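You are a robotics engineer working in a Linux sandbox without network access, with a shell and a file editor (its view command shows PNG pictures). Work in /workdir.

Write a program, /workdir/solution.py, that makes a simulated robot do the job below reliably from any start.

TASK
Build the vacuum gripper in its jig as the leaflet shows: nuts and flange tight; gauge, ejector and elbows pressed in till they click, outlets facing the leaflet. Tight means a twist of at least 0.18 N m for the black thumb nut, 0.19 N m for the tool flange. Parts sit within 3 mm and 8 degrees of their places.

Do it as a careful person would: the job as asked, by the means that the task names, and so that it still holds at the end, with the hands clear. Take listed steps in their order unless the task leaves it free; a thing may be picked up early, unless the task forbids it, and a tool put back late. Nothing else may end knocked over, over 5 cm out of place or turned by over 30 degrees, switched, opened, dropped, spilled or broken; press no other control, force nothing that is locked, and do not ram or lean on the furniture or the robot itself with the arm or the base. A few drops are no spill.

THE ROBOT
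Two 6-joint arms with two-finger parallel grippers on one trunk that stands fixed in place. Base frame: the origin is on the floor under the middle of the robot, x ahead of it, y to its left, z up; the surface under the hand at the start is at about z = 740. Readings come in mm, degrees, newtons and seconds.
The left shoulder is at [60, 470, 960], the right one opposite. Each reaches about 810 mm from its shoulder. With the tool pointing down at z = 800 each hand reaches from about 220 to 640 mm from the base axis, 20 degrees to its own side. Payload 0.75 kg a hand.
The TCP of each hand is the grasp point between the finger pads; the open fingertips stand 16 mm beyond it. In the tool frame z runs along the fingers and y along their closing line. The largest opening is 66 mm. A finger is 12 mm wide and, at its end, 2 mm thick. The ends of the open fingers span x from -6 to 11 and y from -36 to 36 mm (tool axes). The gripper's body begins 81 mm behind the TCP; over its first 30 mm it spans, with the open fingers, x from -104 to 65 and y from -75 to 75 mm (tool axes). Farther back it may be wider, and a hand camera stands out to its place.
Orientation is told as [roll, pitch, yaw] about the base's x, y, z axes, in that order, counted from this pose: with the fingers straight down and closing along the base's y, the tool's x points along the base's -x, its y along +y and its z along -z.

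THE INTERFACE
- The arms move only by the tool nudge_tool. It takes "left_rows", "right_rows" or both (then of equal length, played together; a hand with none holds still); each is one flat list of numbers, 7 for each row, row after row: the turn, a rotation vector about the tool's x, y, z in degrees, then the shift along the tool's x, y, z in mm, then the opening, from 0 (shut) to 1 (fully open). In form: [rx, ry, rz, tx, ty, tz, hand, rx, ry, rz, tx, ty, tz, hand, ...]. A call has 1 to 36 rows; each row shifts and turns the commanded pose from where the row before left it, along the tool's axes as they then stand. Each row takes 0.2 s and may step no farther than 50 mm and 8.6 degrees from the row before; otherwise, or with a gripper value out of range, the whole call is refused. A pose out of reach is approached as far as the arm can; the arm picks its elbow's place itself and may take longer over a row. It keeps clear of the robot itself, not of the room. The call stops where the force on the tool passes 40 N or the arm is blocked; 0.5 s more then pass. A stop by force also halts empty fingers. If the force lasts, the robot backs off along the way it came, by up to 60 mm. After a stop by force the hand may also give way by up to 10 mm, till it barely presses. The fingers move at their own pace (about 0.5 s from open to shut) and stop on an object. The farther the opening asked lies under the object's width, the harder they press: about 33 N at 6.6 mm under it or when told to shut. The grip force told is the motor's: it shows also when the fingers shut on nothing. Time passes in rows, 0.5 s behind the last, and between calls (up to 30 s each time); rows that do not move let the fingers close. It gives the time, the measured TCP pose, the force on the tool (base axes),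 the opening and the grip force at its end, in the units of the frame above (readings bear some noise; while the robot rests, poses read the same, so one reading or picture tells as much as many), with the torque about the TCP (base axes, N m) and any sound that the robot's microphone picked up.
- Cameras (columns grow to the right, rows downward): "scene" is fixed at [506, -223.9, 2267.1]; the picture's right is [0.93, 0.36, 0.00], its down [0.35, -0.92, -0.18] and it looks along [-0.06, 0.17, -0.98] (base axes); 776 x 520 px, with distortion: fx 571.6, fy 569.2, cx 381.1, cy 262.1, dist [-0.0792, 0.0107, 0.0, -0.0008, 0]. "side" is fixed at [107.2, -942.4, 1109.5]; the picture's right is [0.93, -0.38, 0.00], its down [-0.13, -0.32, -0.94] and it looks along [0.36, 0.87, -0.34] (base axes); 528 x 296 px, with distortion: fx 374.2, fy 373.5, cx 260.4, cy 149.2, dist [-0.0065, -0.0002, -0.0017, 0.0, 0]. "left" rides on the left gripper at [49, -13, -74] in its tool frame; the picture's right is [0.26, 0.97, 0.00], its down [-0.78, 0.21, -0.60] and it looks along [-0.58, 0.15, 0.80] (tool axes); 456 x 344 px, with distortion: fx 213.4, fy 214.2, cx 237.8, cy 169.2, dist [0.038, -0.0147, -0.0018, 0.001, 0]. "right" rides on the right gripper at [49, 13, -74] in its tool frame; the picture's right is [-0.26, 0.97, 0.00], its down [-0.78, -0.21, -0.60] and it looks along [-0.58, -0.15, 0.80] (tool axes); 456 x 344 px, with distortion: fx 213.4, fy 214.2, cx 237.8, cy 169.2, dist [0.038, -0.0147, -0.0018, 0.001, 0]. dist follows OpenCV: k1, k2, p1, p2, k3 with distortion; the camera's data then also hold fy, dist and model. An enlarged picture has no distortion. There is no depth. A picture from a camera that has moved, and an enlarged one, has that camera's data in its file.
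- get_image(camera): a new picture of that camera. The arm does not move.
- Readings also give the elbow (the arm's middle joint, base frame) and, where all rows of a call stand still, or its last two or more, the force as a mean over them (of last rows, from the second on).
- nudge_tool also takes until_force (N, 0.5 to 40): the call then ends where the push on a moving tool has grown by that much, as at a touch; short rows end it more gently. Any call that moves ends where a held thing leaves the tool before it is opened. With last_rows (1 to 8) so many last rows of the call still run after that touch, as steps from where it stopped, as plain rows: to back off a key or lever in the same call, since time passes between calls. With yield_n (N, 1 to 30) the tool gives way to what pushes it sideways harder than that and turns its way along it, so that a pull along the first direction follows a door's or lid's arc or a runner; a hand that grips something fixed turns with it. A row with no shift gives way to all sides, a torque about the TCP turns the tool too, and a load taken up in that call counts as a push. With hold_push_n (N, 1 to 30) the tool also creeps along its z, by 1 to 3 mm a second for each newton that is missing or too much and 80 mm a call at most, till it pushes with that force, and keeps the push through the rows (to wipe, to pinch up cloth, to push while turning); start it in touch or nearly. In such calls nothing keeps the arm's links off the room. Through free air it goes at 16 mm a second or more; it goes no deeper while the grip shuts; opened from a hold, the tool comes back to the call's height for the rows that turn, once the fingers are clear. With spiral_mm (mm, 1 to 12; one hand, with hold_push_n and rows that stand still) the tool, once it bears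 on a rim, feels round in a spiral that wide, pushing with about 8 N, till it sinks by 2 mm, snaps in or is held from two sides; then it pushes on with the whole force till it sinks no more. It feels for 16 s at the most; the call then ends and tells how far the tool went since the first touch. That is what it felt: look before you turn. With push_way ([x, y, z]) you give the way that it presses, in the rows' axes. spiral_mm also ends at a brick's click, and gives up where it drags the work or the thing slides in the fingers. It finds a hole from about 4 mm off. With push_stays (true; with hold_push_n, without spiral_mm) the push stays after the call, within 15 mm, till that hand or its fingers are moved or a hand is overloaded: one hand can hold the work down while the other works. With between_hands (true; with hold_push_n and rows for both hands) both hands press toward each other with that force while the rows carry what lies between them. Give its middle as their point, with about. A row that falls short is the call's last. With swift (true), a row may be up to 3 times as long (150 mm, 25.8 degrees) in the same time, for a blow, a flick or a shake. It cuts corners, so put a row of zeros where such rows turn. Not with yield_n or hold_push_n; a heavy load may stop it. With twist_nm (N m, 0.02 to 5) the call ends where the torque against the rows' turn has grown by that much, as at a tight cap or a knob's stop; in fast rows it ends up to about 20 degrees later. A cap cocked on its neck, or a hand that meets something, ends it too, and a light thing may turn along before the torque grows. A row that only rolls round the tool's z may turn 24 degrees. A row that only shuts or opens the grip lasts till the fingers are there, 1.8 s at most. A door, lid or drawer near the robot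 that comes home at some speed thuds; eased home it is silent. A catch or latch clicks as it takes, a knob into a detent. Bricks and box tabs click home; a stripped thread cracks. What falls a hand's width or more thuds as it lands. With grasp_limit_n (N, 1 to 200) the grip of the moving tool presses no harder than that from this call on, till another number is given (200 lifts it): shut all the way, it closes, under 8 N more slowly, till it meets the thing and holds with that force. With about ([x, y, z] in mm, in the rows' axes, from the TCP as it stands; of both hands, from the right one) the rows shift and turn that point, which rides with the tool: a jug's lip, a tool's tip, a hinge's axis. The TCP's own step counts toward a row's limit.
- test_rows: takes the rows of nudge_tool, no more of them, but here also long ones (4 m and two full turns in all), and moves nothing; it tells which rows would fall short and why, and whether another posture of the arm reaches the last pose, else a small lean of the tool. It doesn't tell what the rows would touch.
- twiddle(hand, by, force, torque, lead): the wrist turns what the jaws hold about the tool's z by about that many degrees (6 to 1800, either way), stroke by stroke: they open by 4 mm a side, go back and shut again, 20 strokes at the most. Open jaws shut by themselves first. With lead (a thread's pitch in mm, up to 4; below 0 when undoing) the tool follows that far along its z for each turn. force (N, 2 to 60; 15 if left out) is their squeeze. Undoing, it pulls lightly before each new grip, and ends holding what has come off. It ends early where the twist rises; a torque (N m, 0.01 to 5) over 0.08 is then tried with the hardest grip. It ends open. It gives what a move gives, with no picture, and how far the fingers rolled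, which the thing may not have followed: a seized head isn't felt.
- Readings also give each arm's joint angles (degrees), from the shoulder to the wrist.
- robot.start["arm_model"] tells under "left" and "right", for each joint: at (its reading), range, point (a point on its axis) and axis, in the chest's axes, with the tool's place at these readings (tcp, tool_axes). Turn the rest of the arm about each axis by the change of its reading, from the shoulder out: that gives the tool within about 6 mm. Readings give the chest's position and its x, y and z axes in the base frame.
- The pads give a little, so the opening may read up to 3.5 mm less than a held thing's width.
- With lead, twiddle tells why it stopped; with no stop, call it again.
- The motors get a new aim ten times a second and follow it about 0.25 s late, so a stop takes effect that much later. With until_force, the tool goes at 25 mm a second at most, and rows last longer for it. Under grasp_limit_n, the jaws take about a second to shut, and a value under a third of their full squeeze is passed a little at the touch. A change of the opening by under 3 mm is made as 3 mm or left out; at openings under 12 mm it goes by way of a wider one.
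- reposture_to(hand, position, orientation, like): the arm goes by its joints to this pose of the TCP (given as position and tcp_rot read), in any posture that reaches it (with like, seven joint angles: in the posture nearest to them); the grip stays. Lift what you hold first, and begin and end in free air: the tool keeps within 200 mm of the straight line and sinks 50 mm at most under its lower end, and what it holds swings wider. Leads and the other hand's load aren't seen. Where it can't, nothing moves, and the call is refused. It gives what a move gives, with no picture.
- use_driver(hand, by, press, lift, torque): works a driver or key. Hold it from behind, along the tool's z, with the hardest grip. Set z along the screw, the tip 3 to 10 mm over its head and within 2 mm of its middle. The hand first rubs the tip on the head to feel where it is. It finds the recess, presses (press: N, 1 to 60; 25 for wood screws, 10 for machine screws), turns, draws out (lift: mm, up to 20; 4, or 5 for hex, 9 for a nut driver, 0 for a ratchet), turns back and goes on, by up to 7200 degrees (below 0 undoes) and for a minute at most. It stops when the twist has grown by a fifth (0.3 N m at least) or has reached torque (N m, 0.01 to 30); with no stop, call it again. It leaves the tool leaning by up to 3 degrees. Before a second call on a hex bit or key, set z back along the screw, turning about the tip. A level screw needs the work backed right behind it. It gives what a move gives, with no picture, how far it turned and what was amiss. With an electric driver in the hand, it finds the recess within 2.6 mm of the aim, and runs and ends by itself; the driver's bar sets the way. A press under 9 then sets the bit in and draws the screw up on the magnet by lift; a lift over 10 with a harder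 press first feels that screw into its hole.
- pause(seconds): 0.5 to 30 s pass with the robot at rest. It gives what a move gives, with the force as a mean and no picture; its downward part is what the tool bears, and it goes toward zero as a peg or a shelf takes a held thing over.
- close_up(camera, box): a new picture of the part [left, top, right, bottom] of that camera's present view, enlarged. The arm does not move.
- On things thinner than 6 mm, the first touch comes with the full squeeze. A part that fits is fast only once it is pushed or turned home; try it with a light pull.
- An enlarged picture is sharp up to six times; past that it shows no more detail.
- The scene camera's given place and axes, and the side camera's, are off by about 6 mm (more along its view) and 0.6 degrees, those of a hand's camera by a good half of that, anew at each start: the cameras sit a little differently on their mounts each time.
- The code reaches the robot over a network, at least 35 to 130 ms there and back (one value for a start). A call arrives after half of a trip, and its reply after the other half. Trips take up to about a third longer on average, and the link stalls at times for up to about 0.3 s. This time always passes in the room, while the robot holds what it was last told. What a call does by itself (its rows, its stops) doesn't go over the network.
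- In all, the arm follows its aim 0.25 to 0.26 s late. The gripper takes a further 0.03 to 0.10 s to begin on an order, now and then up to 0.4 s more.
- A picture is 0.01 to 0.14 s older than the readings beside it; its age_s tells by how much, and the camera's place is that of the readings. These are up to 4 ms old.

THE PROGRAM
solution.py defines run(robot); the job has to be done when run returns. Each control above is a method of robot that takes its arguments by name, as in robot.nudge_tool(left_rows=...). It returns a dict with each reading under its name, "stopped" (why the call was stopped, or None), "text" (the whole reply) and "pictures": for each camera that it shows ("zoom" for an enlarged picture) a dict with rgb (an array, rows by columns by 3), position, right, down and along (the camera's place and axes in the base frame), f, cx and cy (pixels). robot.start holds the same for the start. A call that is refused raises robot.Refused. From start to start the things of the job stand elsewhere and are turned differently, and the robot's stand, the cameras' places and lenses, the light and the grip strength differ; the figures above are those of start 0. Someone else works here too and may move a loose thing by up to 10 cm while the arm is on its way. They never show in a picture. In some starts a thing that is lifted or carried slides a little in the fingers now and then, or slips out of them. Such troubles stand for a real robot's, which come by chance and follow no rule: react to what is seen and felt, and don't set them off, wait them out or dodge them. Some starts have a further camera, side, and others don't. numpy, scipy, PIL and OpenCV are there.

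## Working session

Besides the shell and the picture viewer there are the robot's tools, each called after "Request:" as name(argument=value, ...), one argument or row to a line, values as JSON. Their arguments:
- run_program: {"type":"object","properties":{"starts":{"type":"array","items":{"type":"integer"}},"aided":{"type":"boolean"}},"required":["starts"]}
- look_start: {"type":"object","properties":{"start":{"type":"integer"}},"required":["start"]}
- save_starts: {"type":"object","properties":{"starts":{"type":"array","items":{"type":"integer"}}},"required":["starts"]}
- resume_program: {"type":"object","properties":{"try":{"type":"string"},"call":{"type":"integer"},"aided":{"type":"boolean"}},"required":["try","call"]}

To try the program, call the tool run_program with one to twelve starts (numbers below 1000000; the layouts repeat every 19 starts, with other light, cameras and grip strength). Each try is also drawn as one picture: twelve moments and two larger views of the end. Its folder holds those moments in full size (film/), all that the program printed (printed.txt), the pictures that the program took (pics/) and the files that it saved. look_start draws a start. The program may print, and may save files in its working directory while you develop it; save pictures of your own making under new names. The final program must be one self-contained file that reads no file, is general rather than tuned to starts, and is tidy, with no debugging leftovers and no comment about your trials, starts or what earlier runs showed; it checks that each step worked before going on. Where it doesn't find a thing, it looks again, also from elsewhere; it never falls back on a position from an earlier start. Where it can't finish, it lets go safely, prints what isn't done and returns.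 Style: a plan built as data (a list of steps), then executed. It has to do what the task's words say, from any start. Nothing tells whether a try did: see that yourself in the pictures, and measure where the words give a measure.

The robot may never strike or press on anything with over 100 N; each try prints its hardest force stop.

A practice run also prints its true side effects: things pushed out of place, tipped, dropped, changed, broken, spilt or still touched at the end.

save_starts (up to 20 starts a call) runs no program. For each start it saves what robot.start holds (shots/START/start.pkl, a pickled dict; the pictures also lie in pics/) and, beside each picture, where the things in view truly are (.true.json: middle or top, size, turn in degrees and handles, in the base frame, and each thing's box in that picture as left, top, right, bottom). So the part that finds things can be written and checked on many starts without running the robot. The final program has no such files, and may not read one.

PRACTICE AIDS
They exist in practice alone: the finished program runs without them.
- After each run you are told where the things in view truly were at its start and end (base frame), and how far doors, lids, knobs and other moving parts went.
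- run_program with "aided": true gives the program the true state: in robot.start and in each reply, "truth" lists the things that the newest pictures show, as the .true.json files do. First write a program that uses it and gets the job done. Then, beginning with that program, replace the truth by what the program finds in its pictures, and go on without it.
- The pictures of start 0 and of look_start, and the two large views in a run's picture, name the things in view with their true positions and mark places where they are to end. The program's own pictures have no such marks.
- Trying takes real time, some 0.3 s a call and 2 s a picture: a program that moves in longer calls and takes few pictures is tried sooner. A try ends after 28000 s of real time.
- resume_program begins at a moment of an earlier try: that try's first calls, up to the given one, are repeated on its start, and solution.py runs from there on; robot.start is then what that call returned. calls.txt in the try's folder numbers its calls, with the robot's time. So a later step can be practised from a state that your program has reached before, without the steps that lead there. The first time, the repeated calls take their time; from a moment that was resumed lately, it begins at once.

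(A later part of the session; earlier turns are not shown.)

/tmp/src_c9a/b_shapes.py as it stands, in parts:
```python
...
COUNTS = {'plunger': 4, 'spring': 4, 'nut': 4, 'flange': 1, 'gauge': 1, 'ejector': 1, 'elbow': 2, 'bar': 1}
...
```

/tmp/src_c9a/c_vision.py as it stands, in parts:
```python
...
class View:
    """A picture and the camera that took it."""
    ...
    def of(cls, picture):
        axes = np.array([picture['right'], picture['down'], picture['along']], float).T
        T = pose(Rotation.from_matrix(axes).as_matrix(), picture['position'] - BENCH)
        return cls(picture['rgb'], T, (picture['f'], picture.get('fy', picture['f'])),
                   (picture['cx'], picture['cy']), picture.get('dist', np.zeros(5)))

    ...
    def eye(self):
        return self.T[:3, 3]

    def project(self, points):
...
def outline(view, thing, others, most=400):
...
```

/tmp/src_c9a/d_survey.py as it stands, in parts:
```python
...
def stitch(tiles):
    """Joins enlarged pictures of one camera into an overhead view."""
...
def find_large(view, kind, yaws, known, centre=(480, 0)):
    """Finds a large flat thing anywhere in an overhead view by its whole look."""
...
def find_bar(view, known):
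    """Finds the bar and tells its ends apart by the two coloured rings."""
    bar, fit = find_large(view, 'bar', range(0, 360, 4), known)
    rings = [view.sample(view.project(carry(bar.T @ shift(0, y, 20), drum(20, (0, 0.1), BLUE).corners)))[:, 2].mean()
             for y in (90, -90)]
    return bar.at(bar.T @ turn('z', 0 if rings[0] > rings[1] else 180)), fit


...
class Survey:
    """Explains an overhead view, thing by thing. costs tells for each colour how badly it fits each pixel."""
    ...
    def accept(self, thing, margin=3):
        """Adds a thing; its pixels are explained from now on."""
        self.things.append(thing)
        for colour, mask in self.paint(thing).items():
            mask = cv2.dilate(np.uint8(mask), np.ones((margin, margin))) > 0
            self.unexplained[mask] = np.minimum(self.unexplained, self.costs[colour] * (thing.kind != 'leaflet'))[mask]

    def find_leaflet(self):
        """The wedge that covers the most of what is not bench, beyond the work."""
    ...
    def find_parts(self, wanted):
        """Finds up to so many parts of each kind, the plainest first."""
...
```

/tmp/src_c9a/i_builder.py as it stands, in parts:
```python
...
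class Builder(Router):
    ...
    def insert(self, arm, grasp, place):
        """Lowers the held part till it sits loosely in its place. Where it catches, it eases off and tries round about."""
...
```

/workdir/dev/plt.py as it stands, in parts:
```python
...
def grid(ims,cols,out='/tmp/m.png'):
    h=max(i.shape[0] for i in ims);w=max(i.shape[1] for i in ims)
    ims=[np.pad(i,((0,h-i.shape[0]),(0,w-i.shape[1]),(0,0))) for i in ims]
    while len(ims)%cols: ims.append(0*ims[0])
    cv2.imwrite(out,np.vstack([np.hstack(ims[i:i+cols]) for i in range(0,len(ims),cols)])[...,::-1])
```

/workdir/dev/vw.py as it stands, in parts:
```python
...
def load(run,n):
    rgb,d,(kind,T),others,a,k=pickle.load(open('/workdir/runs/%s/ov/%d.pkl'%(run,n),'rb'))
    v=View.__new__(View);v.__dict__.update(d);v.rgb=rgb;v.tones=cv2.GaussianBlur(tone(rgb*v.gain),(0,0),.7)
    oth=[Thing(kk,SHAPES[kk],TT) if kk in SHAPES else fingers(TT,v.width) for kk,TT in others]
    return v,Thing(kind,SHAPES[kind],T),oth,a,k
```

Request:
run_program(
  starts=[191,192,194,196,198,200,201,202,203,204,207,208],
)

```text
start 191: the program ran to its end; ended at 2808 s after 1825 calls; force stops 0; side effects: none; picture: runs/038_start191/film.png
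truly, at the start (base frame, mm): suction plunger middle [309.0, -67.0, 788.0], turned 126.0 degrees; blue spring middle [290.0, 303.0, 756.0], turned -87.0 degrees; suction plunger middle [317.0, 450.0, 788.0], turned -147.0 degrees; blue spring middle [596.0, -137.0, 756.0], turned 36.0 degrees; suction plunger middle [558.0, 338.0, 788.0], turned -78.0 degrees; blue spring middle [291.0, 371.0, 756.0], turned -128.0 degrees; suction plunger middle [339.0, 108.0, 788.0], turned 83.0 degrees; blue spring middle [471.0, 44.0, 756.0], turned -178.0 degrees; vacuum bar middle [526.0, 7.0, 750.0], turned -89.0 degrees; black thumb nut middle [284.0, -260.0, 747.0], turned -87.0 degrees; black thumb nut middle [541.0, -236.0, 747.0], turned -98.0 degrees; black thumb nut middle [489.0, -565.0, 747.0], turned 73.0 degrees; black thumb nut middle [252.0, -350.0, 747.0], turned -85.0 degrees; tool flange middle [248.0, -158.0, 766.0], turned 74.0 degrees; vacuum gauge middle [338.0, -587.0, 763.0], turned 130.0 degrees; vacuum ejector middle [334.0, -326.0, 750.0], turned -54.0 degrees
truly, at the end (base frame, mm): suction plunger middle [420.0, -95.0, 796.0], turned 89.0 degrees; blue spring middle [420.0, -5.0, 792.0], turned 63.0 degrees; suction plunger middle [419.0, 86.0, 796.0], turned -91.0 degrees; blue spring middle [420.0, -96.0, 792.0], turned -13.0 degrees; suction plunger middle [420.0, -5.0, 796.0], turned -91.0 degrees; blue spring middle [421.0, -186.0, 792.0], turned -158.0 degrees; suction plunger middle [421.0, -186.0, 796.0], turned -1.0 degrees; blue spring middle [420.0, 86.0, 792.0], turned -39.0 degrees; vacuum bar middle [421.0, -50.0, 818.0], turned -90.0 degrees; black thumb nut middle [421.0, -186.0, 835.0], turned 132.0 degrees; black thumb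 nut middle [420.0, -95.0, 835.0], turned 155.0 degrees; black thumb nut middle [420.0, -5.0, 835.0], turned -5.0 degrees; black thumb nut middle [419.0, 86.0, 835.0], turned 49.0 degrees; tool flange middle [421.0, -50.0, 842.0], turned 67.0 degrees; vacuum gauge middle [420.0, 41.0, 839.0], turned 113.0 degrees; vacuum ejector middle [432.0, -140.0, 836.0], turned -89.0 degrees
The vacuum gripper is built.

start 192: the program ran to its end; ended at 2916 s after 1822 calls; force stops 0; side effects: none; picture: runs/038_start192/film.png
truly, at the start (base frame, mm): suction plunger middle [560.0, 532.0, 788.0], turned -99.0 degrees; blue spring middle [491.0, 307.0, 756.0], turned 20.0 degrees; suction plunger middle [302.0, 551.0, 788.0], turned -38.0 degrees; blue spring middle [286.0, 425.0, 756.0], turned -148.0 degrees; suction plunger middle [327.0, 70.0, 788.0], turned -127.0 degrees; blue spring middle [584.0, 376.0, 756.0], turned -155.0 degrees; suction plunger middle [345.0, 373.0, 788.0], turned -105.0 degrees; blue spring middle [254.0, 299.0, 756.0], turned -156.0 degrees; vacuum bar middle [566.0, 63.0, 750.0], turned -81.0 degrees; black thumb nut middle [311.0, -43.0, 747.0], turned -96.0 degrees; black thumb nut middle [241.0, -65.0, 747.0], turned -154.0 degrees; black thumb nut middle [266.0, -245.0, 747.0], turned 120.0 degrees; black thumb nut middle [330.0, -303.0, 747.0], turned 150.0 degrees; tool flange middle [313.0, -128.0, 766.0], turned -48.0 degrees; vacuum gauge middle [615.0, -246.0, 763.0], turned 92.0 degrees; vacuum ejector middle [575.0, -405.0, 750.0], turned 77.0 degrees
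truly, at the end (base frame, mm): suction plunger middle [420.0, 5.0, 796.0], turned -91.0 degrees; blue spring middle [420.0, 5.0, 792.0], turned 5.0 degrees; suction plunger middle [420.0, 186.0, 796.0], turned -91.0 degrees; blue spring middle [421.0, 187.0, 792.0], turned 49.0 degrees; suction plunger middle [420.0, 96.0, 796.0], turned 179.0 degrees; blue spring middle [420.0, 96.0, 792.0], turned -165.0 degrees; suction plunger middle [420.0, -85.0, 796.0], turned 89.0 degrees; blue spring middle [420.0, -86.0, 792.0], turned 6.0 degrees; vacuum bar middle [421.0, 51.0, 818.0], turned -90.0 degrees; black thumb nut middle [420.0, 5.0, 835.0], turned -160.0 degrees; black thumb nut middle [420.0, 96.0, 835.0], turned -24.0 degrees; black thumb nut middle [420.0, 186.0, 835.0], turned 42.0 degrees; black thumb nut middle [420.0, -85.0, 835.0], turned 150.0 degrees; tool flange middle [421.0, 51.0, 842.0], turned -115.0 degrees; vacuum gauge middle [421.0, 141.0, 839.0], turned 47.0 degrees; vacuum ejector middle [432.0, -40.0, 836.0], turned -91.0 degrees
The vacuum gripper is built.

start 194: the program ran to its end; ended at 2681 s after 1736 calls; force stops 0; side effects: none; picture: runs/038_start194/film.png
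truly, at the start (base frame, mm): suction plunger middle [510.0, 539.0, 788.0], turned 4.0 degrees; blue spring middle [510.0, 299.0, 756.0], turned 168.0 degrees; suction plunger middle [628.0, 421.0, 788.0], turned -11.0 degrees; blue spring middle [336.0, 127.0, 756.0], turned -44.0 degrees; suction plunger middle [335.0, 466.0, 788.0], turned 131.0 degrees; blue spring middle [292.0, 243.0, 756.0], turned -86.0 degrees; suction plunger middle [426.0, 394.0, 788.0], turned 38.0 degrees; blue spring middle [646.0, 321.0, 756.0], turned 173.0 degrees; vacuum bar middle [558.0, 50.0, 750.0], turned -94.0 degrees; black thumb nut middle [255.0, -308.0, 747.0], turned -56.0 degrees; black thumb nut middle [291.0, 16.0, 747.0], turned -1.0 degrees; black thumb nut middle [281.0, -76.0, 747.0], turned 14.0 degrees; black thumb nut middle [260.0, -399.0, 747.0], turned 38.0 degrees; tool flange middle [446.0, -436.0, 766.0], turned -152.0 degrees; vacuum gauge middle [339.0, -69.0, 763.0], turned -180.0 degrees; vacuum ejector middle [317.0, -331.0, 750.0], turned 51.0 degrees
truly, at the end (base frame, mm): suction plunger middle [420.0, 95.0, 796.0], turned -91.0 degrees; blue spring middle [419.0, 4.0, 792.0], turned -80.0 degrees; suction plunger middle [420.0, 186.0, 796.0], turned 88.0 degrees; blue spring middle [419.0, 95.0, 792.0], turned 159.0 degrees; suction plunger middle [419.0, -86.0, 796.0], turned -92.0 degrees; blue spring middle [420.0, 186.0, 792.0], turned 9.0 degrees; suction plunger middle [420.0, 5.0, 796.0], turned 88.0 degrees; blue spring middle [419.0, -86.0, 792.0], turned -147.0 degrees; vacuum bar middle [419.0, 50.0, 818.0], turned -90.0 degrees; black thumb nut middle [419.0, -86.0, 835.0], turned -149.0 degrees; black thumb nut middle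 [420.0, 5.0, 835.0], turned 27.0 degrees; black thumb nut middle [420.0, 95.0, 835.0], turned 84.0 degrees; black thumb nut middle [420.0, 186.0, 835.0], turned 10.0 degrees; tool flange middle [419.0, 50.0, 842.0], turned 21.0 degrees; vacuum gauge middle [419.0, 140.0, 839.0], turned -61.0 degrees; vacuum ejector middle [430.0, -41.0, 836.0], turned -91.0 degrees
The vacuum gripper is built.

start 196: the program ran to its end; ended at 3234 s after 1993 calls; force stops 0; side effects: none; picture: runs/038_start196/film.png
truly, at the start (base frame, mm): suction plunger middle [516.0, 259.0, 788.0], turned -84.0 degrees; blue spring middle [699.0, 416.0, 756.0], turned -132.0 degrees; suction plunger middle [367.0, 87.0, 788.0], turned 24.0 degrees; blue spring middle [580.0, 370.0, 756.0], turned 107.0 degrees; suction plunger middle [395.0, -5.0, 788.0], turned -37.0 degrees; blue spring middle [406.0, 266.0, 756.0], turned 84.0 degrees; suction plunger middle [479.0, 402.0, 788.0], turned 49.0 degrees; blue spring middle [496.0, 332.0, 756.0], turned 102.0 degrees; vacuum bar middle [586.0, 55.0, 750.0], turned -90.0 degrees; black thumb nut middle [288.0, -310.0, 747.0], turned 111.0 degrees; black thumb nut middle [693.0, -379.0, 747.0], turned -130.0 degrees; black thumb nut middle [379.0, -387.0, 747.0], turned -90.0 degrees; black thumb nut middle [389.0, -484.0, 747.0], turned 42.0 degrees; tool flange middle [480.0, -503.0, 766.0], turned 159.0 degrees; vacuum gauge middle [719.0, -457.0, 763.0], turned 3.0 degrees; vacuum ejector middle [336.0, -215.0, 750.0], turned 132.0 degrees
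truly, at the end (base frame, mm): suction plunger middle [470.0, 136.0, 796.0], turned -2.0 degrees; blue spring middle [470.0, 135.0, 792.0], turned -98.0 degrees; suction plunger middle [470.0, -136.0, 796.0], turned 89.0 degrees; blue spring middle [471.0, -46.0, 792.0], turned 127.0 degrees; suction plunger middle [471.0, -45.0, 796.0], turned 0.0 degrees; blue spring middle [470.0, 45.0, 792.0], turned 91.0 degrees; suction plunger middle [470.0, 45.0, 796.0], turned -1.0 degrees; blue spring middle [470.0, -135.0, 792.0], turned -84.0 degrees; vacuum bar middle [470.0, 0.0, 818.0], turned -90.0 degrees; black thumb nut middle [471.0, -45.0, 835.0], turned -147.0 degrees; black thumb nut middle [470.0, 136.0, 835.0], turned -73.0 degrees; black thumb nut middle [470.0, -136.0, 835.0], turned -3.0 degrees; black thumb nut middle [470.0, 45.0, 835.0], turned 6.0 degrees; tool flange middle [470.0, 0.0, 842.0], turned -85.0 degrees; vacuum gauge middle [469.0, 91.0, 839.0], turned 34.0 degrees; vacuum ejector middle [481.0, -90.0, 836.0], turned -90.0 degrees
place the nut at -45 mm: the nut is not where it was
tighten the nut at +45 mm: the fingers do not hold what they are to turn
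The vacuum gripper is built.

start 198: the program ran to its end; ended at 2673 s after 1696 calls; force stops 0; side effects: none; picture: runs/038_start198/film.png
truly, at the start (base frame, mm): suction plunger middle [282.0, 585.0, 788.0], turned -165.0 degrees; blue spring middle [586.0, 152.0, 756.0], turned -127.0 degrees; suction plunger middle [627.0, 436.0, 788.0], turned 130.0 degrees; blue spring middle [330.0, 398.0, 756.0], turned -145.0 degrees; suction plunger middle [523.0, 120.0, 788.0], turned 64.0 degrees; blue spring middle [517.0, 452.0, 756.0], turned 130.0 degrees; suction plunger middle [442.0, 386.0, 788.0], turned 148.0 degrees; blue spring middle [599.0, 208.0, 756.0], turned 3.0 degrees; vacuum bar middle [264.0, 77.0, 750.0], turned 89.0 degrees; black thumb nut middle [321.0, -82.0, 747.0], turned -113.0 degrees; black thumb nut middle [577.0, -47.0, 747.0], turned 115.0 degrees; black thumb nut middle [598.0, -184.0, 747.0], turned 156.0 degrees; black thumb nut middle [270.0, -417.0, 747.0], turned -176.0 degrees; tool flange middle [512.0, 207.0, 766.0], turned 83.0 degrees; vacuum gauge middle [335.0, -308.0, 760.0], turned 90.0 degrees; vacuum ejector middle [479.0, -43.0, 753.0], turned 168.0 degrees
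truly, at the end (base frame, mm): suction plunger middle [420.0, 145.0, 796.0], turned 178.0 degrees; blue spring middle [422.0, 236.0, 792.0], turned -25.0 degrees; suction plunger middle [420.0, -36.0, 796.0], turned 88.0 degrees; suction plunger middle [421.0, 236.0, 796.0], turned 178.0 degrees; blue spring middle [420.0, 55.0, 792.0], turned -81.0 degrees; suction plunger middle [421.0, 55.0, 796.0], turned -1.0 degrees; blue spring middle [419.0, -36.0, 792.0], turned -31.0 degrees; vacuum bar middle [420.0, 100.0, 818.0], turned -90.0 degrees; black thumb nut middle [421.0, 55.0, 835.0], turned -84.0 degrees; black thumb nut middle [420.0, 145.0, 835.0], turned 52.0 degrees; black thumb nut middle [420.0, -36.0, 835.0], turned 151.0 degrees; black thumb nut middle [421.0, 236.0, 835.0], turned -32.0 degrees; tool flange middle [420.0, 100.0, 842.0], turned 110.0 degrees; vacuum gauge middle [421.0, 191.0, 839.0], turned 153.0 degrees; vacuum ejector middle [431.0, 10.0, 836.0], turned -90.0 degrees; hose elbow middle [430.0, 278.0, 835.0], turned -90.0 degrees
The vacuum gripper is built.

start 200: the program ran to its end; ended at 2676 s after 1699 calls; force stops 0; side effects: none; picture: runs/038_start200/film.png
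truly, at the start (base frame, mm): suction plunger middle [418.0, 274.0, 788.0], turned -126.0 degrees; blue spring middle [227.0, 216.0, 756.0], turned -129.0 degrees; suction plunger middle [369.0, 350.0, 788.0], turned 85.0 degrees; blue spring middle [281.0, 183.0, 756.0], turned -114.0 degrees; suction plunger middle [609.0, 236.0, 788.0], turned 117.0 degrees; blue spring middle [243.0, 329.0, 756.0], turned 113.0 degrees; suction plunger middle [510.0, 394.0, 788.0], turned 140.0 degrees; blue spring middle [362.0, 516.0, 756.0], turned 140.0 degrees; vacuum bar middle [494.0, 25.0, 750.0], turned -105.0 degrees; black thumb nut middle [304.0, -495.0, 747.0], turned 43.0 degrees; black thumb nut middle [603.0, -310.0, 747.0], turned -78.0 degrees; black thumb nut middle [262.0, -171.0, 747.0], turned 84.0 degrees; black thumb nut middle [226.0, -364.0, 747.0], turned -10.0 degrees; tool flange middle [253.0, -294.0, 766.0], turned 165.0 degrees; vacuum gauge middle [511.0, -513.0, 763.0], turned 161.0 degrees; vacuum ejector middle [242.0, -56.0, 750.0], turned 77.0 degrees
truly, at the end (base frame, mm): suction plunger middle [371.0, -45.0, 796.0], turned -91.0 degrees; blue spring middle [369.0, -136.0, 792.0], turned -86.0 degrees; suction plunger middle [369.0, -136.0, 796.0], turned -2.0 degrees; blue spring middle [371.0, -46.0, 792.0], turned -9.0 degrees; suction plunger middle [370.0, 136.0, 796.0], turned 178.0 degrees; blue spring middle [370.0, 136.0, 792.0], turned 5.0 degrees; suction plunger middle [370.0, 45.0, 796.0], turned 88.0 degrees; blue spring middle [370.0, 45.0, 792.0], turned -171.0 degrees; vacuum bar middle [370.0, 0.0, 818.0], turned -90.0 degrees; black thumb nut middle [370.0, 45.0, 835.0], turned -140.0 degrees; black thumb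 nut middle [371.0, -45.0, 835.0], turned -170.0 degrees; black thumb nut middle [369.0, -136.0, 835.0], turned 96.0 degrees; black thumb nut middle [370.0, 136.0, 835.0], turned -103.0 degrees; tool flange middle [370.0, 0.0, 842.0], turned -82.0 degrees; vacuum gauge middle [371.0, 91.0, 839.0], turned 121.0 degrees; vacuum ejector middle [381.0, -91.0, 836.0], turned -91.0 degrees
place the ejector at -90 mm: the ejector is not held as planned
The vacuum gripper is built.

start 201: the program ran to its end; ended at 2505 s after 1519 calls; force stops 3, the hardest at 40 N; side effects: none; picture: runs/038_start201/film.png
truly, at the start (base frame, mm): suction plunger middle [658.0, 160.0, 788.0], turned 61.0 degrees; blue spring middle [590.0, 97.0, 756.0], turned 68.0 degrees; suction plunger middle [465.0, 256.0, 788.0], turned 56.0 degrees; blue spring middle [385.0, 5.0, 756.0], turned -139.0 degrees; suction plunger middle [649.0, 291.0, 788.0], turned -86.0 degrees; blue spring middle [673.0, 456.0, 756.0], turned -5.0 degrees; suction plunger middle [510.0, 427.0, 788.0], turned 1.0 degrees; blue spring middle [382.0, 79.0, 756.0], turned -17.0 degrees; vacuum bar middle [646.0, -139.0, 750.0], turned 93.0 degrees; black thumb nut middle [294.0, 6.0, 747.0], turned -78.0 degrees; black thumb nut middle [339.0, -519.0, 747.0], turned 9.0 degrees; black thumb nut middle [367.0, -214.0, 747.0], turned -92.0 degrees; black thumb nut middle [311.0, -135.0, 747.0], turned 61.0 degrees; tool flange middle [547.0, -102.0, 766.0], turned 61.0 degrees; vacuum gauge middle [320.0, -291.0, 760.0], turned -94.0 degrees; vacuum ejector middle [565.0, -521.0, 750.0], turned -4.0 degrees
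truly, at the end (base frame, mm): suction plunger middle [339.0, 123.0, 762.0], turned 83.0 degrees; blue spring middle [343.0, 123.0, 762.0], turned 83.0 degrees; suction plunger middle [316.0, -56.0, 766.0], turned -94.0 degrees; blue spring middle [320.0, -56.0, 766.0], turned -97.0 degrees; suction plunger middle [304.0, -146.0, 767.0], turned -97.0 degrees; blue spring middle [309.0, -147.0, 767.0], turned -97.0 degrees; suction plunger middle [327.0, 34.0, 764.0], turned 83.0 degrees; blue spring middle [332.0, 33.0, 764.0], turned -97.0 degrees; vacuum bar middle [300.0, -9.0, 765.0], turned -97.0 degrees; black thumb nut middle [289.0, 39.0, 765.0], turned 82.0 degrees; black thumb nut middle [266.0, -141.0, 767.0], turned -97.0 degrees; black thumb nut middle [301.0, 128.0, 762.0], turned -95.0 degrees; black thumb nut middle [278.0, -51.0, 766.0], turned -97.0 degrees; tool flange middle [271.0, -5.0, 765.0], turned 83.0 degrees; vacuum gauge middle [320.0, -291.0, 760.0], turned -94.0 degrees; vacuum ejector middle [565.0, -521.0, 750.0], turned -4.0 degrees
tighten the flange at +0 mm: the fingers do not hold what they are to turn
tighten the flange at +0 mm: the fingers do not hold what they are to turn
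tighten the flange at +0 mm: the work does not stand in the jig
tighten the flange at +0 mm: the fingers do not hold what they are to turn
tighten the flange at +0 mm: the work does not stand in the jig
tighten the flange at +0 mm: the fingers do not hold what they are to turn
tighten the flange at +0 mm: the work does not stand in the jig
tighten the flange at +0 mm: the fingers do not hold what they are to turn
Not done: tighten the flange at +0 mm; place the gauge at +90 mm; press the gauge at +90 mm; place the ejector at -90 mm; press the ejector at -90 mm; place the elbow at +177 mm; press the elbow at +177 mm; place the elbow at -177 mm; press the elbow at -177 mm

start 202: the program ran to its end; ended at 2651 s after 1714 calls; force stops 0; side effects: none; picture: runs/038_start202/film.png
truly, at the start (base frame, mm): suction plunger middle [302.0, 297.0, 788.0], turned -177.0 degrees; blue spring middle [341.0, 452.0, 756.0], turned -82.0 degrees; suction plunger middle [321.0, 584.0, 788.0], turned -172.0 degrees; blue spring middle [437.0, 291.0, 756.0], turned -156.0 degrees; suction plunger middle [650.0, 333.0, 788.0], turned -179.0 degrees; blue spring middle [594.0, 296.0, 756.0], turned -153.0 degrees; suction plunger middle [526.0, 461.0, 788.0], turned -129.0 degrees; blue spring middle [277.0, 427.0, 756.0], turned -7.0 degrees; vacuum bar middle [507.0, 87.0, 750.0], turned -88.0 degrees; black thumb nut middle [320.0, 41.0, 747.0], turned -100.0 degrees; black thumb nut middle [252.0, -409.0, 747.0], turned 156.0 degrees; black thumb nut middle [313.0, -141.0, 747.0], turned 121.0 degrees; black thumb nut middle [369.0, -445.0, 747.0], turned 178.0 degrees; tool flange middle [553.0, -217.0, 766.0], turned 85.0 degrees; vacuum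 gauge middle [259.0, -232.0, 763.0], turned -144.0 degrees; vacuum ejector middle [330.0, -303.0, 750.0], turned 112.0 degrees
truly, at the end (base frame, mm): suction plunger middle [419.0, -86.0, 796.0], turned -2.0 degrees; blue spring middle [419.0, 4.0, 792.0], turned -22.0 degrees; suction plunger middle [419.0, 5.0, 796.0], turned -2.0 degrees; blue spring middle [420.0, 94.0, 792.0], turned 174.0 degrees; suction plunger middle [421.0, 186.0, 796.0], turned 88.0 degrees; blue spring middle [421.0, 185.0, 792.0], turned 41.0 degrees; suction plunger middle [419.0, 95.0, 796.0], turned 178.0 degrees; blue spring middle [420.0, -86.0, 792.0], turned 40.0 degrees; vacuum bar middle [420.0, 50.0, 818.0], turned -90.0 degrees; black thumb nut middle [419.0, 95.0, 835.0], turned -58.0 degrees; black thumb nut middle [421.0, 186.0, 835.0], turned 48.0 degrees; black thumb nut middle [419.0, -86.0, 835.0], turned -108.0 degrees; black thumb nut middle [419.0, 5.0, 835.0], turned 99.0 degrees; tool flange middle [420.0, 50.0, 842.0], turned -175.0 degrees; vacuum gauge middle [420.0, 140.0, 839.0], turned -10.0 degrees; vacuum ejector middle [430.0, -41.0, 836.0], turned -91.0 degrees
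The vacuum gripper is built.

start 203: the program ran to its end; ended at 3280 s after 2199 calls; force stops 0; side effects: none; picture: runs/038_start203/film.png
truly, at the start (base frame, mm): suction plunger middle [399.0, 33.0, 788.0], turned 58.0 degrees; blue spring middle [338.0, 51.0, 756.0], turned 0.0 degrees; suction plunger middle [417.0, 193.0, 788.0], turned 180.0 degrees; blue spring middle [488.0, 352.0, 756.0], turned -52.0 degrees; suction plunger middle [621.0, 373.0, 788.0], turned 89.0 degrees; blue spring middle [684.0, 349.0, 756.0], turned -40.0 degrees; suction plunger middle [378.0, 452.0, 788.0], turned -97.0 degrees; blue spring middle [510.0, 428.0, 756.0], turned 150.0 degrees; vacuum bar middle [629.0, 95.0, 750.0], turned -92.0 degrees; black thumb nut middle [394.0, -71.0, 747.0], turned -33.0 degrees; black thumb nut middle [484.0, -539.0, 747.0], turned -13.0 degrees; black thumb nut middle [348.0, -184.0, 747.0], turned -110.0 degrees; black thumb nut middle [398.0, -302.0, 747.0], turned -30.0 degrees; tool flange middle [690.0, -401.0, 766.0], turned -137.0 degrees; vacuum gauge middle [420.0, -192.0, 763.0], turned -29.0 degrees; vacuum ejector middle [685.0, -337.0, 750.0], turned 126.0 degrees
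truly, at the end (base frame, mm): suction plunger middle [520.0, -45.0, 796.0], turned 90.0 degrees; blue spring middle [520.0, -45.0, 792.0], turned -34.0 degrees; suction plunger middle [519.0, -136.0, 796.0], turned 179.0 degrees; blue spring middle [519.0, 45.0, 792.0], turned -21.0 degrees; suction plunger middle [520.0, 45.0, 796.0], turned 89.0 degrees; blue spring middle [519.0, 135.0, 792.0], turned 37.0 degrees; suction plunger middle [519.0, 136.0, 796.0], turned 179.0 degrees; blue spring middle [520.0, -136.0, 792.0], turned -177.0 degrees; vacuum bar middle [519.0, 0.0, 818.0], turned -90.0 degrees; black thumb nut middle [520.0, 45.0, 835.0], turned -40.0 degrees; black thumb nut middle [520.0, -45.0, 835.0], turned -61.0 degrees; black thumb nut middle [519.0, 136.0, 835.0], turned -175.0 degrees; black thumb nut middle [519.0, -136.0, 835.0], turned -91.0 degrees; tool flange middle [519.0, 0.0, 842.0], turned -30.0 degrees; vacuum gauge middle [520.0, 90.0, 839.0], turned -89.0 degrees; vacuum ejector middle [532.0, -84.0, 848.0], turned 89.0 degrees
press the ejector at -90 mm: the ejector did not click
press the ejector at -90 mm: the ejector did not click
press the ejector at -90 mm: the ejector did not click
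press the ejector at -90 mm: the ejector did not click
press the ejector at -90 mm: the ejector did not click
press the ejector at -90 mm: the ejector did not click
press the ejector at -90 mm: the ejector did not click
press the ejector at -90 mm: the ejector did not click
Not done: press the ejector at -90 mm; place the elbow at +177 mm; press the elbow at +177 mm; place the elbow at -177 mm; press the elbow at -177 mm

start 204: the program ran to its end; ended at 2712 s after 1730 calls; force stops 0; side effects: none; picture: runs/038_start204/film.png
truly, at the start (base frame, mm): suction plunger middle [266.0, 172.0, 788.0], turned 117.0 degrees; blue spring middle [471.0, 325.0, 756.0], turned -155.0 degrees; suction plunger middle [334.0, 437.0, 788.0], turned -166.0 degrees; blue spring middle [562.0, 360.0, 756.0], turned -15.0 degrees; suction plunger middle [508.0, 424.0, 788.0], turned 72.0 degrees; blue spring middle [346.0, 134.0, 756.0], turned -27.0 degrees; suction plunger middle [404.0, 491.0, 788.0], turned 160.0 degrees; blue spring middle [650.0, 279.0, 756.0], turned 84.0 degrees; vacuum bar middle [540.0, 25.0, 750.0], turned -76.0 degrees; black thumb nut middle [605.0, -244.0, 747.0], turned 166.0 degrees; black thumb nut middle [315.0, 59.0, 747.0], turned -105.0 degrees; black thumb nut middle [245.0, -67.0, 747.0], turned 103.0 degrees; black thumb nut middle [304.0, -268.0, 747.0], turned -179.0 degrees; tool flange middle [314.0, -327.0, 766.0], turned 170.0 degrees; vacuum gauge middle [589.0, -370.0, 763.0], turned 34.0 degrees; vacuum ejector middle [306.0, -436.0, 750.0], turned 144.0 degrees
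truly, at the end (base frame, mm): suction plunger middle [420.0, 5.0, 796.0], turned 178.0 degrees; blue spring middle [420.0, 5.0, 792.0], turned -77.0 degrees; suction plunger middle [421.0, 186.0, 796.0], turned 178.0 degrees; blue spring middle [420.0, 95.0, 792.0], turned -113.0 degrees; suction plunger middle [420.0, 95.0, 796.0], turned -2.0 degrees; blue spring middle [419.0, -86.0, 792.0], turned -102.0 degrees; suction plunger middle [420.0, -86.0, 796.0], turned 179.0 degrees; blue spring middle [420.0, 186.0, 792.0], turned 64.0 degrees; vacuum bar middle [420.0, 50.0, 818.0], turned -90.0 degrees; black thumb nut middle [421.0, 186.0, 835.0], turned 63.0 degrees; black thumb nut middle [420.0, 5.0, 835.0], turned 6.0 degrees; black thumb nut middle [420.0, 95.0, 835.0], turned -144.0 degrees; black thumb nut middle [420.0, -86.0, 835.0], turned 73.0 degrees; tool flange middle [420.0, 50.0, 842.0], turned -70.0 degrees; vacuum gauge middle [421.0, 141.0, 839.0], turned -28.0 degrees; vacuum ejector middle [430.0, -40.0, 836.0], turned -91.0 degrees
place the nut at -45 mm: the nut is not held as planned
The vacuum gripper is built.

start 207: the program ran to its end; ended at 2696 s after 1708 calls; force stops 0; side effects: none; picture: runs/038_start207/film.png
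truly, at the start (base frame, mm): suction plunger middle [333.0, 209.0, 788.0], turned 68.0 degrees; blue spring middle [229.0, -13.0, 756.0], turned 6.0 degrees; suction plunger middle [462.0, 465.0, 788.0], turned 51.0 degrees; blue spring middle [490.0, 169.0, 756.0], turned -18.0 degrees; suction plunger middle [268.0, 394.0, 788.0], turned -172.0 degrees; blue spring middle [318.0, 275.0, 756.0], turned 114.0 degrees; suction plunger middle [242.0, 163.0, 788.0], turned -119.0 degrees; blue spring middle [493.0, 262.0, 756.0], turned 117.0 degrees; vacuum bar middle [523.0, -82.0, 750.0], turned -83.0 degrees; black thumb nut middle [442.0, -6.0, 747.0], turned -38.0 degrees; black thumb nut middle [227.0, -237.0, 747.0], turned -9.0 degrees; black thumb nut middle [292.0, -151.0, 747.0], turned -43.0 degrees; black thumb nut middle [540.0, -366.0, 747.0], turned -173.0 degrees; tool flange middle [254.0, -315.0, 766.0], turned 0.0 degrees; vacuum gauge middle [215.0, -150.0, 763.0], turned -6.0 degrees; vacuum ejector middle [238.0, -502.0, 750.0], turned 58.0 degrees
truly, at the end (base frame, mm): suction plunger middle [370.0, 86.0, 796.0], turned 89.0 degrees; blue spring middle [371.0, -95.0, 792.0], turned -149.0 degrees; suction plunger middle [370.0, -95.0, 796.0], turned -91.0 degrees; blue spring middle [370.0, -4.0, 792.0], turned -90.0 degrees; suction plunger middle [370.0, -186.0, 796.0], turned -1.0 degrees; blue spring middle [370.0, 85.0, 792.0], turned 169.0 degrees; suction plunger middle [370.0, -5.0, 796.0], turned 89.0 degrees; blue spring middle [370.0, -185.0, 792.0], turned 19.0 degrees; vacuum bar middle [371.0, -50.0, 818.0], turned -90.0 degrees; black thumb nut middle [370.0, 86.0, 835.0], turned 63.0 degrees; black thumb nut middle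 [370.0, -186.0, 835.0], turned 66.0 degrees; black thumb nut middle [370.0, -5.0, 835.0], turned -60.0 degrees; black thumb nut middle [370.0, -95.0, 835.0], turned 104.0 degrees; tool flange middle [371.0, -50.0, 842.0], turned 109.0 degrees; vacuum gauge middle [371.0, 40.0, 839.0], turned -110.0 degrees; vacuum ejector middle [382.0, -141.0, 836.0], turned -91.0 degrees
place the spring at -135 mm: the hand met something
place the spring at +135 mm: the spring is not held as planned
The vacuum gripper is built.

start 208: the program ran to its end; ended at 2918 s after 1739 calls; force stops 0; side effects: none; picture: runs/038_start208/film.png
truly, at the start (base frame, mm): suction plunger middle [290.0, 47.0, 788.0], turned -87.0 degrees; blue spring middle [600.0, -27.0, 756.0], turned -90.0 degrees; suction plunger middle [335.0, 178.0, 788.0], turned 148.0 degrees; blue spring middle [244.0, 144.0, 756.0], turned 158.0 degrees; suction plunger middle [590.0, 416.0, 788.0], turned -134.0 degrees; blue spring middle [476.0, 95.0, 756.0], turned 99.0 degrees; suction plunger middle [447.0, 346.0, 788.0], turned -32.0 degrees; blue spring middle [467.0, 162.0, 756.0], turned 14.0 degrees; vacuum bar middle [546.0, -1.0, 750.0], turned -88.0 degrees; black thumb nut middle [247.0, -494.0, 747.0], turned 158.0 degrees; black thumb nut middle [629.0, -499.0, 747.0], turned 64.0 degrees; black thumb nut middle [302.0, -427.0, 747.0], turned -168.0 degrees; black thumb nut middle [251.0, -331.0, 747.0], turned -149.0 degrees; tool flange middle [294.0, -42.0, 766.0], turned 163.0 degrees; vacuum gauge middle [544.0, -462.0, 763.0], turned -1.0 degrees; vacuum ejector middle [325.0, -230.0, 750.0], turned -115.0 degrees
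truly, at the end (base frame, mm): suction plunger middle [420.0, -95.0, 796.0], turned -91.0 degrees; blue spring middle [421.0, -185.0, 792.0], turned -136.0 degrees; suction plunger middle [421.0, -186.0, 796.0], turned 179.0 degrees; blue spring middle [421.0, -95.0, 792.0], turned -26.0 degrees; suction plunger middle [419.0, 86.0, 796.0], turned 89.0 degrees; blue spring middle [420.0, 86.0, 792.0], turned -99.0 degrees; suction plunger middle [420.0, -5.0, 796.0], turned -1.0 degrees; blue spring middle [420.0, -5.0, 792.0], turned 134.0 degrees; vacuum bar middle [420.0, -50.0, 818.0], turned -90.0 degrees; black thumb nut middle [419.0, 86.0, 835.0], turned 33.0 degrees; black thumb nut middle [420.0, -95.0, 835.0], turned 135.0 degrees; black thumb nut middle [420.0, -5.0, 835.0], turned 93.0 degrees; black thumb nut middle [421.0, -186.0, 835.0], turned -59.0 degrees; tool flange middle [420.0, -50.0, 842.0], turned -52.0 degrees; vacuum gauge middle [420.0, 40.0, 839.0], turned 118.0 degrees; vacuum ejector middle [432.0, -141.0, 836.0], turned -90.0 degrees
place the spring at -45 mm: the spring is not where it was
The vacuum gripper is built.
```

View /workdir/runs/038_start203/film.png

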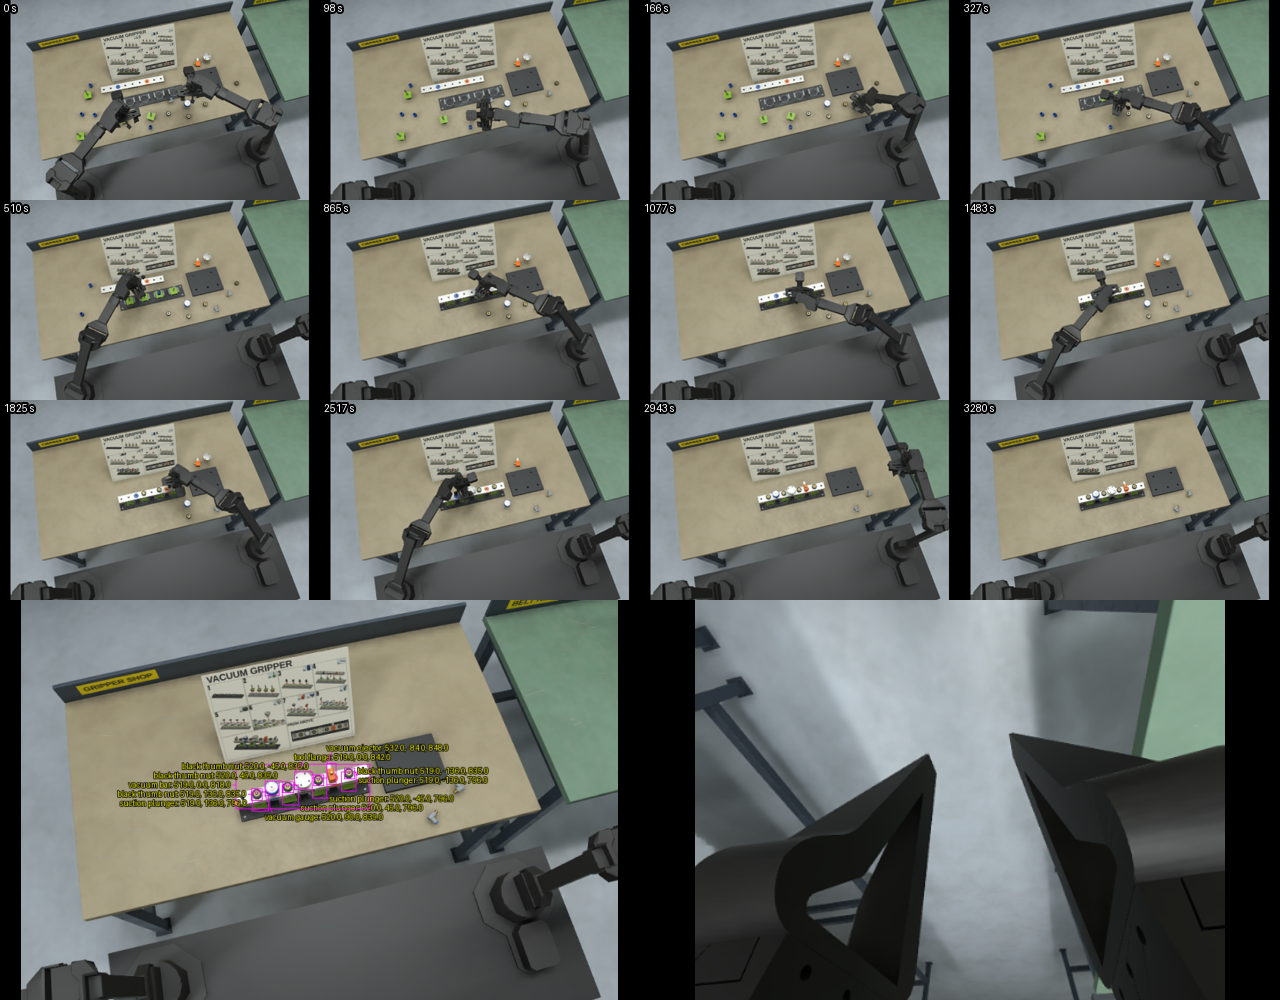

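```bash
cd /workdir
ls runs/038_start201; ls runs/038_start201/pics | tail -5; ls runs/038_start201/pics | wc -l; head -5 runs/038_start201/calls.txt | cut -c1-250; grep -n -i "stop" runs/038_start201/calls.txt | cut -c1-200 | tail -20
```

```text
calls.txt
film
film.png
pics
printed.txt
solution.py
919_left.png
920_zoom.json
920_zoom.png
922_left.json
922_left.png
418
1 7.0 s nudge_tool
2 8.5 s nudge_tool
3 15.5 s nudge_tool
4 17.4 s nudge_tool
5 17.4 s close_up
```

```bash
cd /workdir; ls runs/038_start203/pics | grep png | sed 's/.png//' | sort -n | awk -F_ '$1>1700' | tr '\n' ' ' | sed 's/_zoom/z/g; s/_left/L/g; s/_right/R/g'; echo; ls runs/038_start201/pics | grep png | sed 's/.png//' | sort -n | awk -F_ '$1>1100' | tr '\n' ' '| sed 's/_zoom/z/g; s/_left/L/g; s/_right/R/g'; echo; cat dev/sh.py; cat runs/038_start203/pics/$(ls runs/038_start203/pics | grep json | sort -n | tail -1)
```

```text
1714L 1715z 1720z 1737z 1741z 1744R 1770R 1771z 1776z 1790z 1802L 1803z 1808z 1820z 1823z 1838z 1854z 1856z 1860R 1879R 1880z 1883z 1900z 1927z 1928z 1929z 1930z 1931z 1932z 1933z 1934z 1935z 1936z 1937z 1938z 1942z 1954z 1977z 1978z 1979z 1980z 1981z 1982z 1983z 1984z 1985z 1986z 1987z 1988z 1992z 2005z 2026z 2027z 2028z 2029z 2030z 2031z 2032z 2033z 2034z 2035z 2036z 2037z 2040z 2055z 2078z 2079z 2080z 2081z 2082z 2083z 2084z 2085z 2086z 2087z 2088z 2089z 2093z 2106z 2126z 2127z 2128z 2129z 2130z 2131z 2132z 2133z 2134z 2135z 2136z 2137z 2140z 2150z 2169z 2170z 2171z 2172z 2173z 2174z 2175z 2176z 2177z 2178z 2179z 2180z 2184z 2195z 2222z 2223z 2224z 2225z 2226z 2227z 2228z 2229z 2230z 2231z 2232z 2233z 2236z 2252z 
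1113L 1114z 1119z 1130z 1132z 1134R 1151R 1152z 1154R 1235R 1236z 1238z 1247z 1250z 1253R 1280R 1281z 1287L 1370L 1371z 1377z 1388z 1390z 1394R 1412R 1413z 1415R 1455z 1456z 1457z 1458z 1459z 1460z 1461z 1462z 1463z 1466R 1478z 1479z 1480z 1481z 1482z 1483z 1484z 1485z 1486z 1489R 1492z 1493z 1494z 1495z 1496z 1497z 1498z 1499z 1500z 1503R 1514z 1515z 1516z 1517z 1518z 1519z 1520z 1521z 1522z 1526R 1529z 1530z 1531z 1532z 1533z 1534z 1535z 1536z 1537z 1540R 1551z 1552z 1553z 1554z 1555z 1556z 1557z 1558z 1559z 1562R 1565z 1566z 1567z 1568z 1569z 1570z 1571z 1572z 1573z 1576R 
import sys,glob,cv2;sys.path.insert(0,'/workdir/dev')
from plt import grid
ims=[]
for a in sys.argv[1:]:
    if not a.replace('-','').isdigit(): d=glob.glob('/workdir/runs/%s*'%a.rstrip(':'))[0];continue
    for n in range(int(a.split('-')[0]),int(a.split('-')[-1])+1): ims.append(cv2.imread('%s/ov/%d.jpg'%(d,n))[...,::-1])
n=len(ims);w=456 if n<=9 else 340
grid([cv2.resize(i,(w,w*344//456),interpolation=cv2.INTER_AREA) for i in ims],min(n,3 if n<=9 else 4),'/tmp/sh.png')
{"position": [447.5, -78.9, 904.6], "right": [0.2166, 0.9735, 0.0731], "down": [0.5054, -0.1758, 0.8447], "along": [0.8353, -0.146, -0.5301], "f": 522.6, "cx": 238.3, "cy": 259.9, "age_s": 0.05}
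```

```bash
cd /workdir; cat > dev/pp.py <<'E'
import sys,glob,cv2;sys.path.insert(0,'/workdir/dev')
from plt import grid
ims=[]
for a in sys.argv[1:]:
    if not a.isdigit(): d=glob.glob('/workdir/runs/%s'%a.rstrip(':'))[0];continue
    f=glob.glob('%s/pics/%s_*.png'%(d,a.zfill(3)))[0];im=cv2.resize(cv2.imread(f),(456,344),interpolation=cv2.INTER_AREA)
    cv2.putText(im,a,(4,18),0,.6,(0,255,255),2);ims.append(im[...,::-1])
n=len(ims);w=456 if n<=9 else 340
grid([cv2.resize(i,(w,w*344//456),interpolation=cv2.INTER_AREA) for i in ims],min(n,3 if n<=9 else 4),'/tmp/sh.png')
E
python3 dev/pp.py 038_start203: 1823 1838 1854 1856 1860 1879 1880 1883 1900
```

```text
(no output)
```

View /tmp/sh.png

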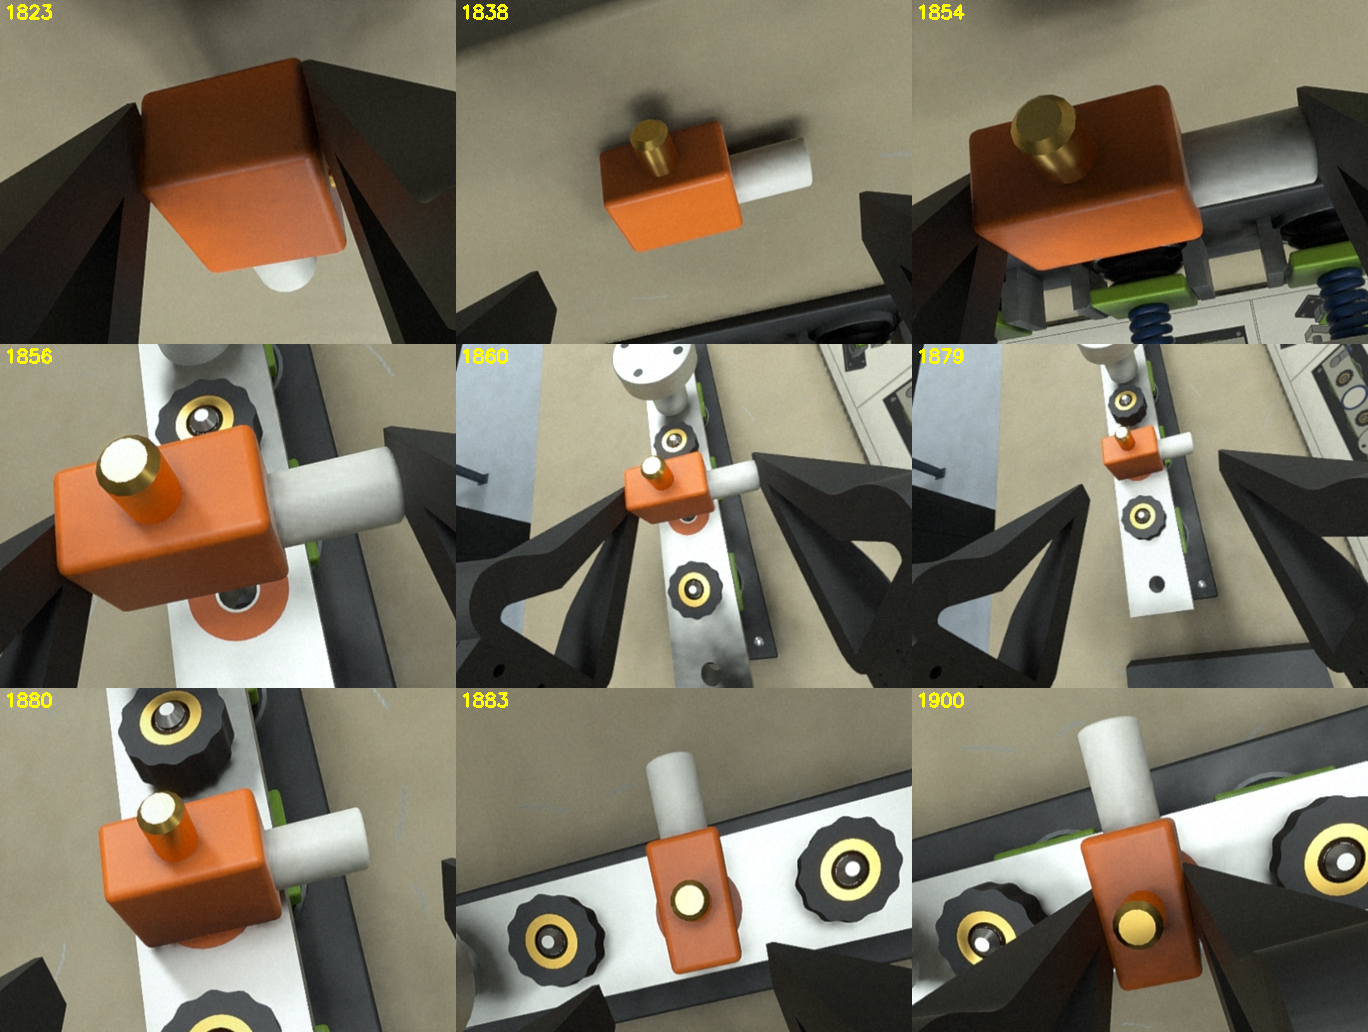

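```bash
cd /workdir; ls runs/038_start203/pics | grep png | sed 's/.png//' | sort -n | awk -F_ '$1<60' | tr '\n' ' '; python3 - <<'E'
import sys,glob,json;sys.path.insert(0,'/workdir/dev')
from dv import *
def tiles(run,lo,hi):
    out=[]
    for n in range(lo,hi+1):
        for f in glob.glob('/workdir/runs/%s/pics/%03d_zoom.png'%(run,n)):
            d=json.load(open(f[:-3]+'json'));d['rgb']=cv2.imread(f)[...,::-1].copy();d['position']=np.array(d['position']);out.append(View.of(d))
    return out
T=[t for t in tiles('038_start203',1,30) if t.eye[2]>1000];v=stitch(T);print(len(T))
pickle.dump((cv2.imencode('.jpg',v.rgb,[1,97])[1],v.eye),open('/tmp/scan203.pkl','wb'))
s=Survey(v);jig=find_large(v,'jig',(-3,0,3),[])[0];s.accept(jig,7);s.accept(find_large(v,'holder',range(-12,13,4),s.things)[0],7);s.accept(find_bar(v,s.things)[0],7);s.accept(s.find_leaflet(),15)
w=dict(COUNTS);w.pop('bar');P=s.find_parts(w);ims=[]
for p in P:
    if p.kind in('ejector','elbow'):
        print(p.kind,p.T.round(2));c=v.project(p.middle).astype(int);crop=lambda im:cv2.resize(im[c[1]-70:c[1]+70,c[0]-70:c[0]+70],None,fx=3,fy=3,interpolation=cv2.INTER_CUBIC)
        im=crop(v.rgb).copy()
        for q in outline(v,p,[]).pixels: cv2.circle(im,tuple(np.int32((q-c+70+.33)*3)),1,(255,0,255),-1)
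        ims.append(im)
grid(ims,3,'/tmp/a.png')
E
python3 dev/pp.py 038_start203: 1802 1808 1820
```

```text
000_left 000_right 000_scene 000_side 007_zoom 008_zoom 009_zoom 010_zoom 011_zoom 012_zoom 013_zoom 014_zoom 015_zoom 016_zoom 017_zoom 018_zoom 022_left 025_left 027_left 030_left 033_left 035_left 038_left 040_left 043_left 046_left 053_right 056_right 058_right 12
elbow [[   0.95    0.      0.31  416.95]
 [   0.31    0.     -0.95 -441.22]
 [  -0.      1.      0.      8.94]
 [   0.      0.      0.      1.  ]]
elbow [[  1.    -0.     0.06 465.12]
 [  0.06   0.    -1.   -77.29]
 [  0.     1.     0.     8.94]
 [  0.     0.     0.     1.  ]]
ejector [[   0.95   -0.      0.31  667.2 ]
 [  -0.31   -0.      0.95 -358.56]
 [   0.     -1.     -0.      9.8 ]
 [   0.      0.      0.      1.  ]]
```

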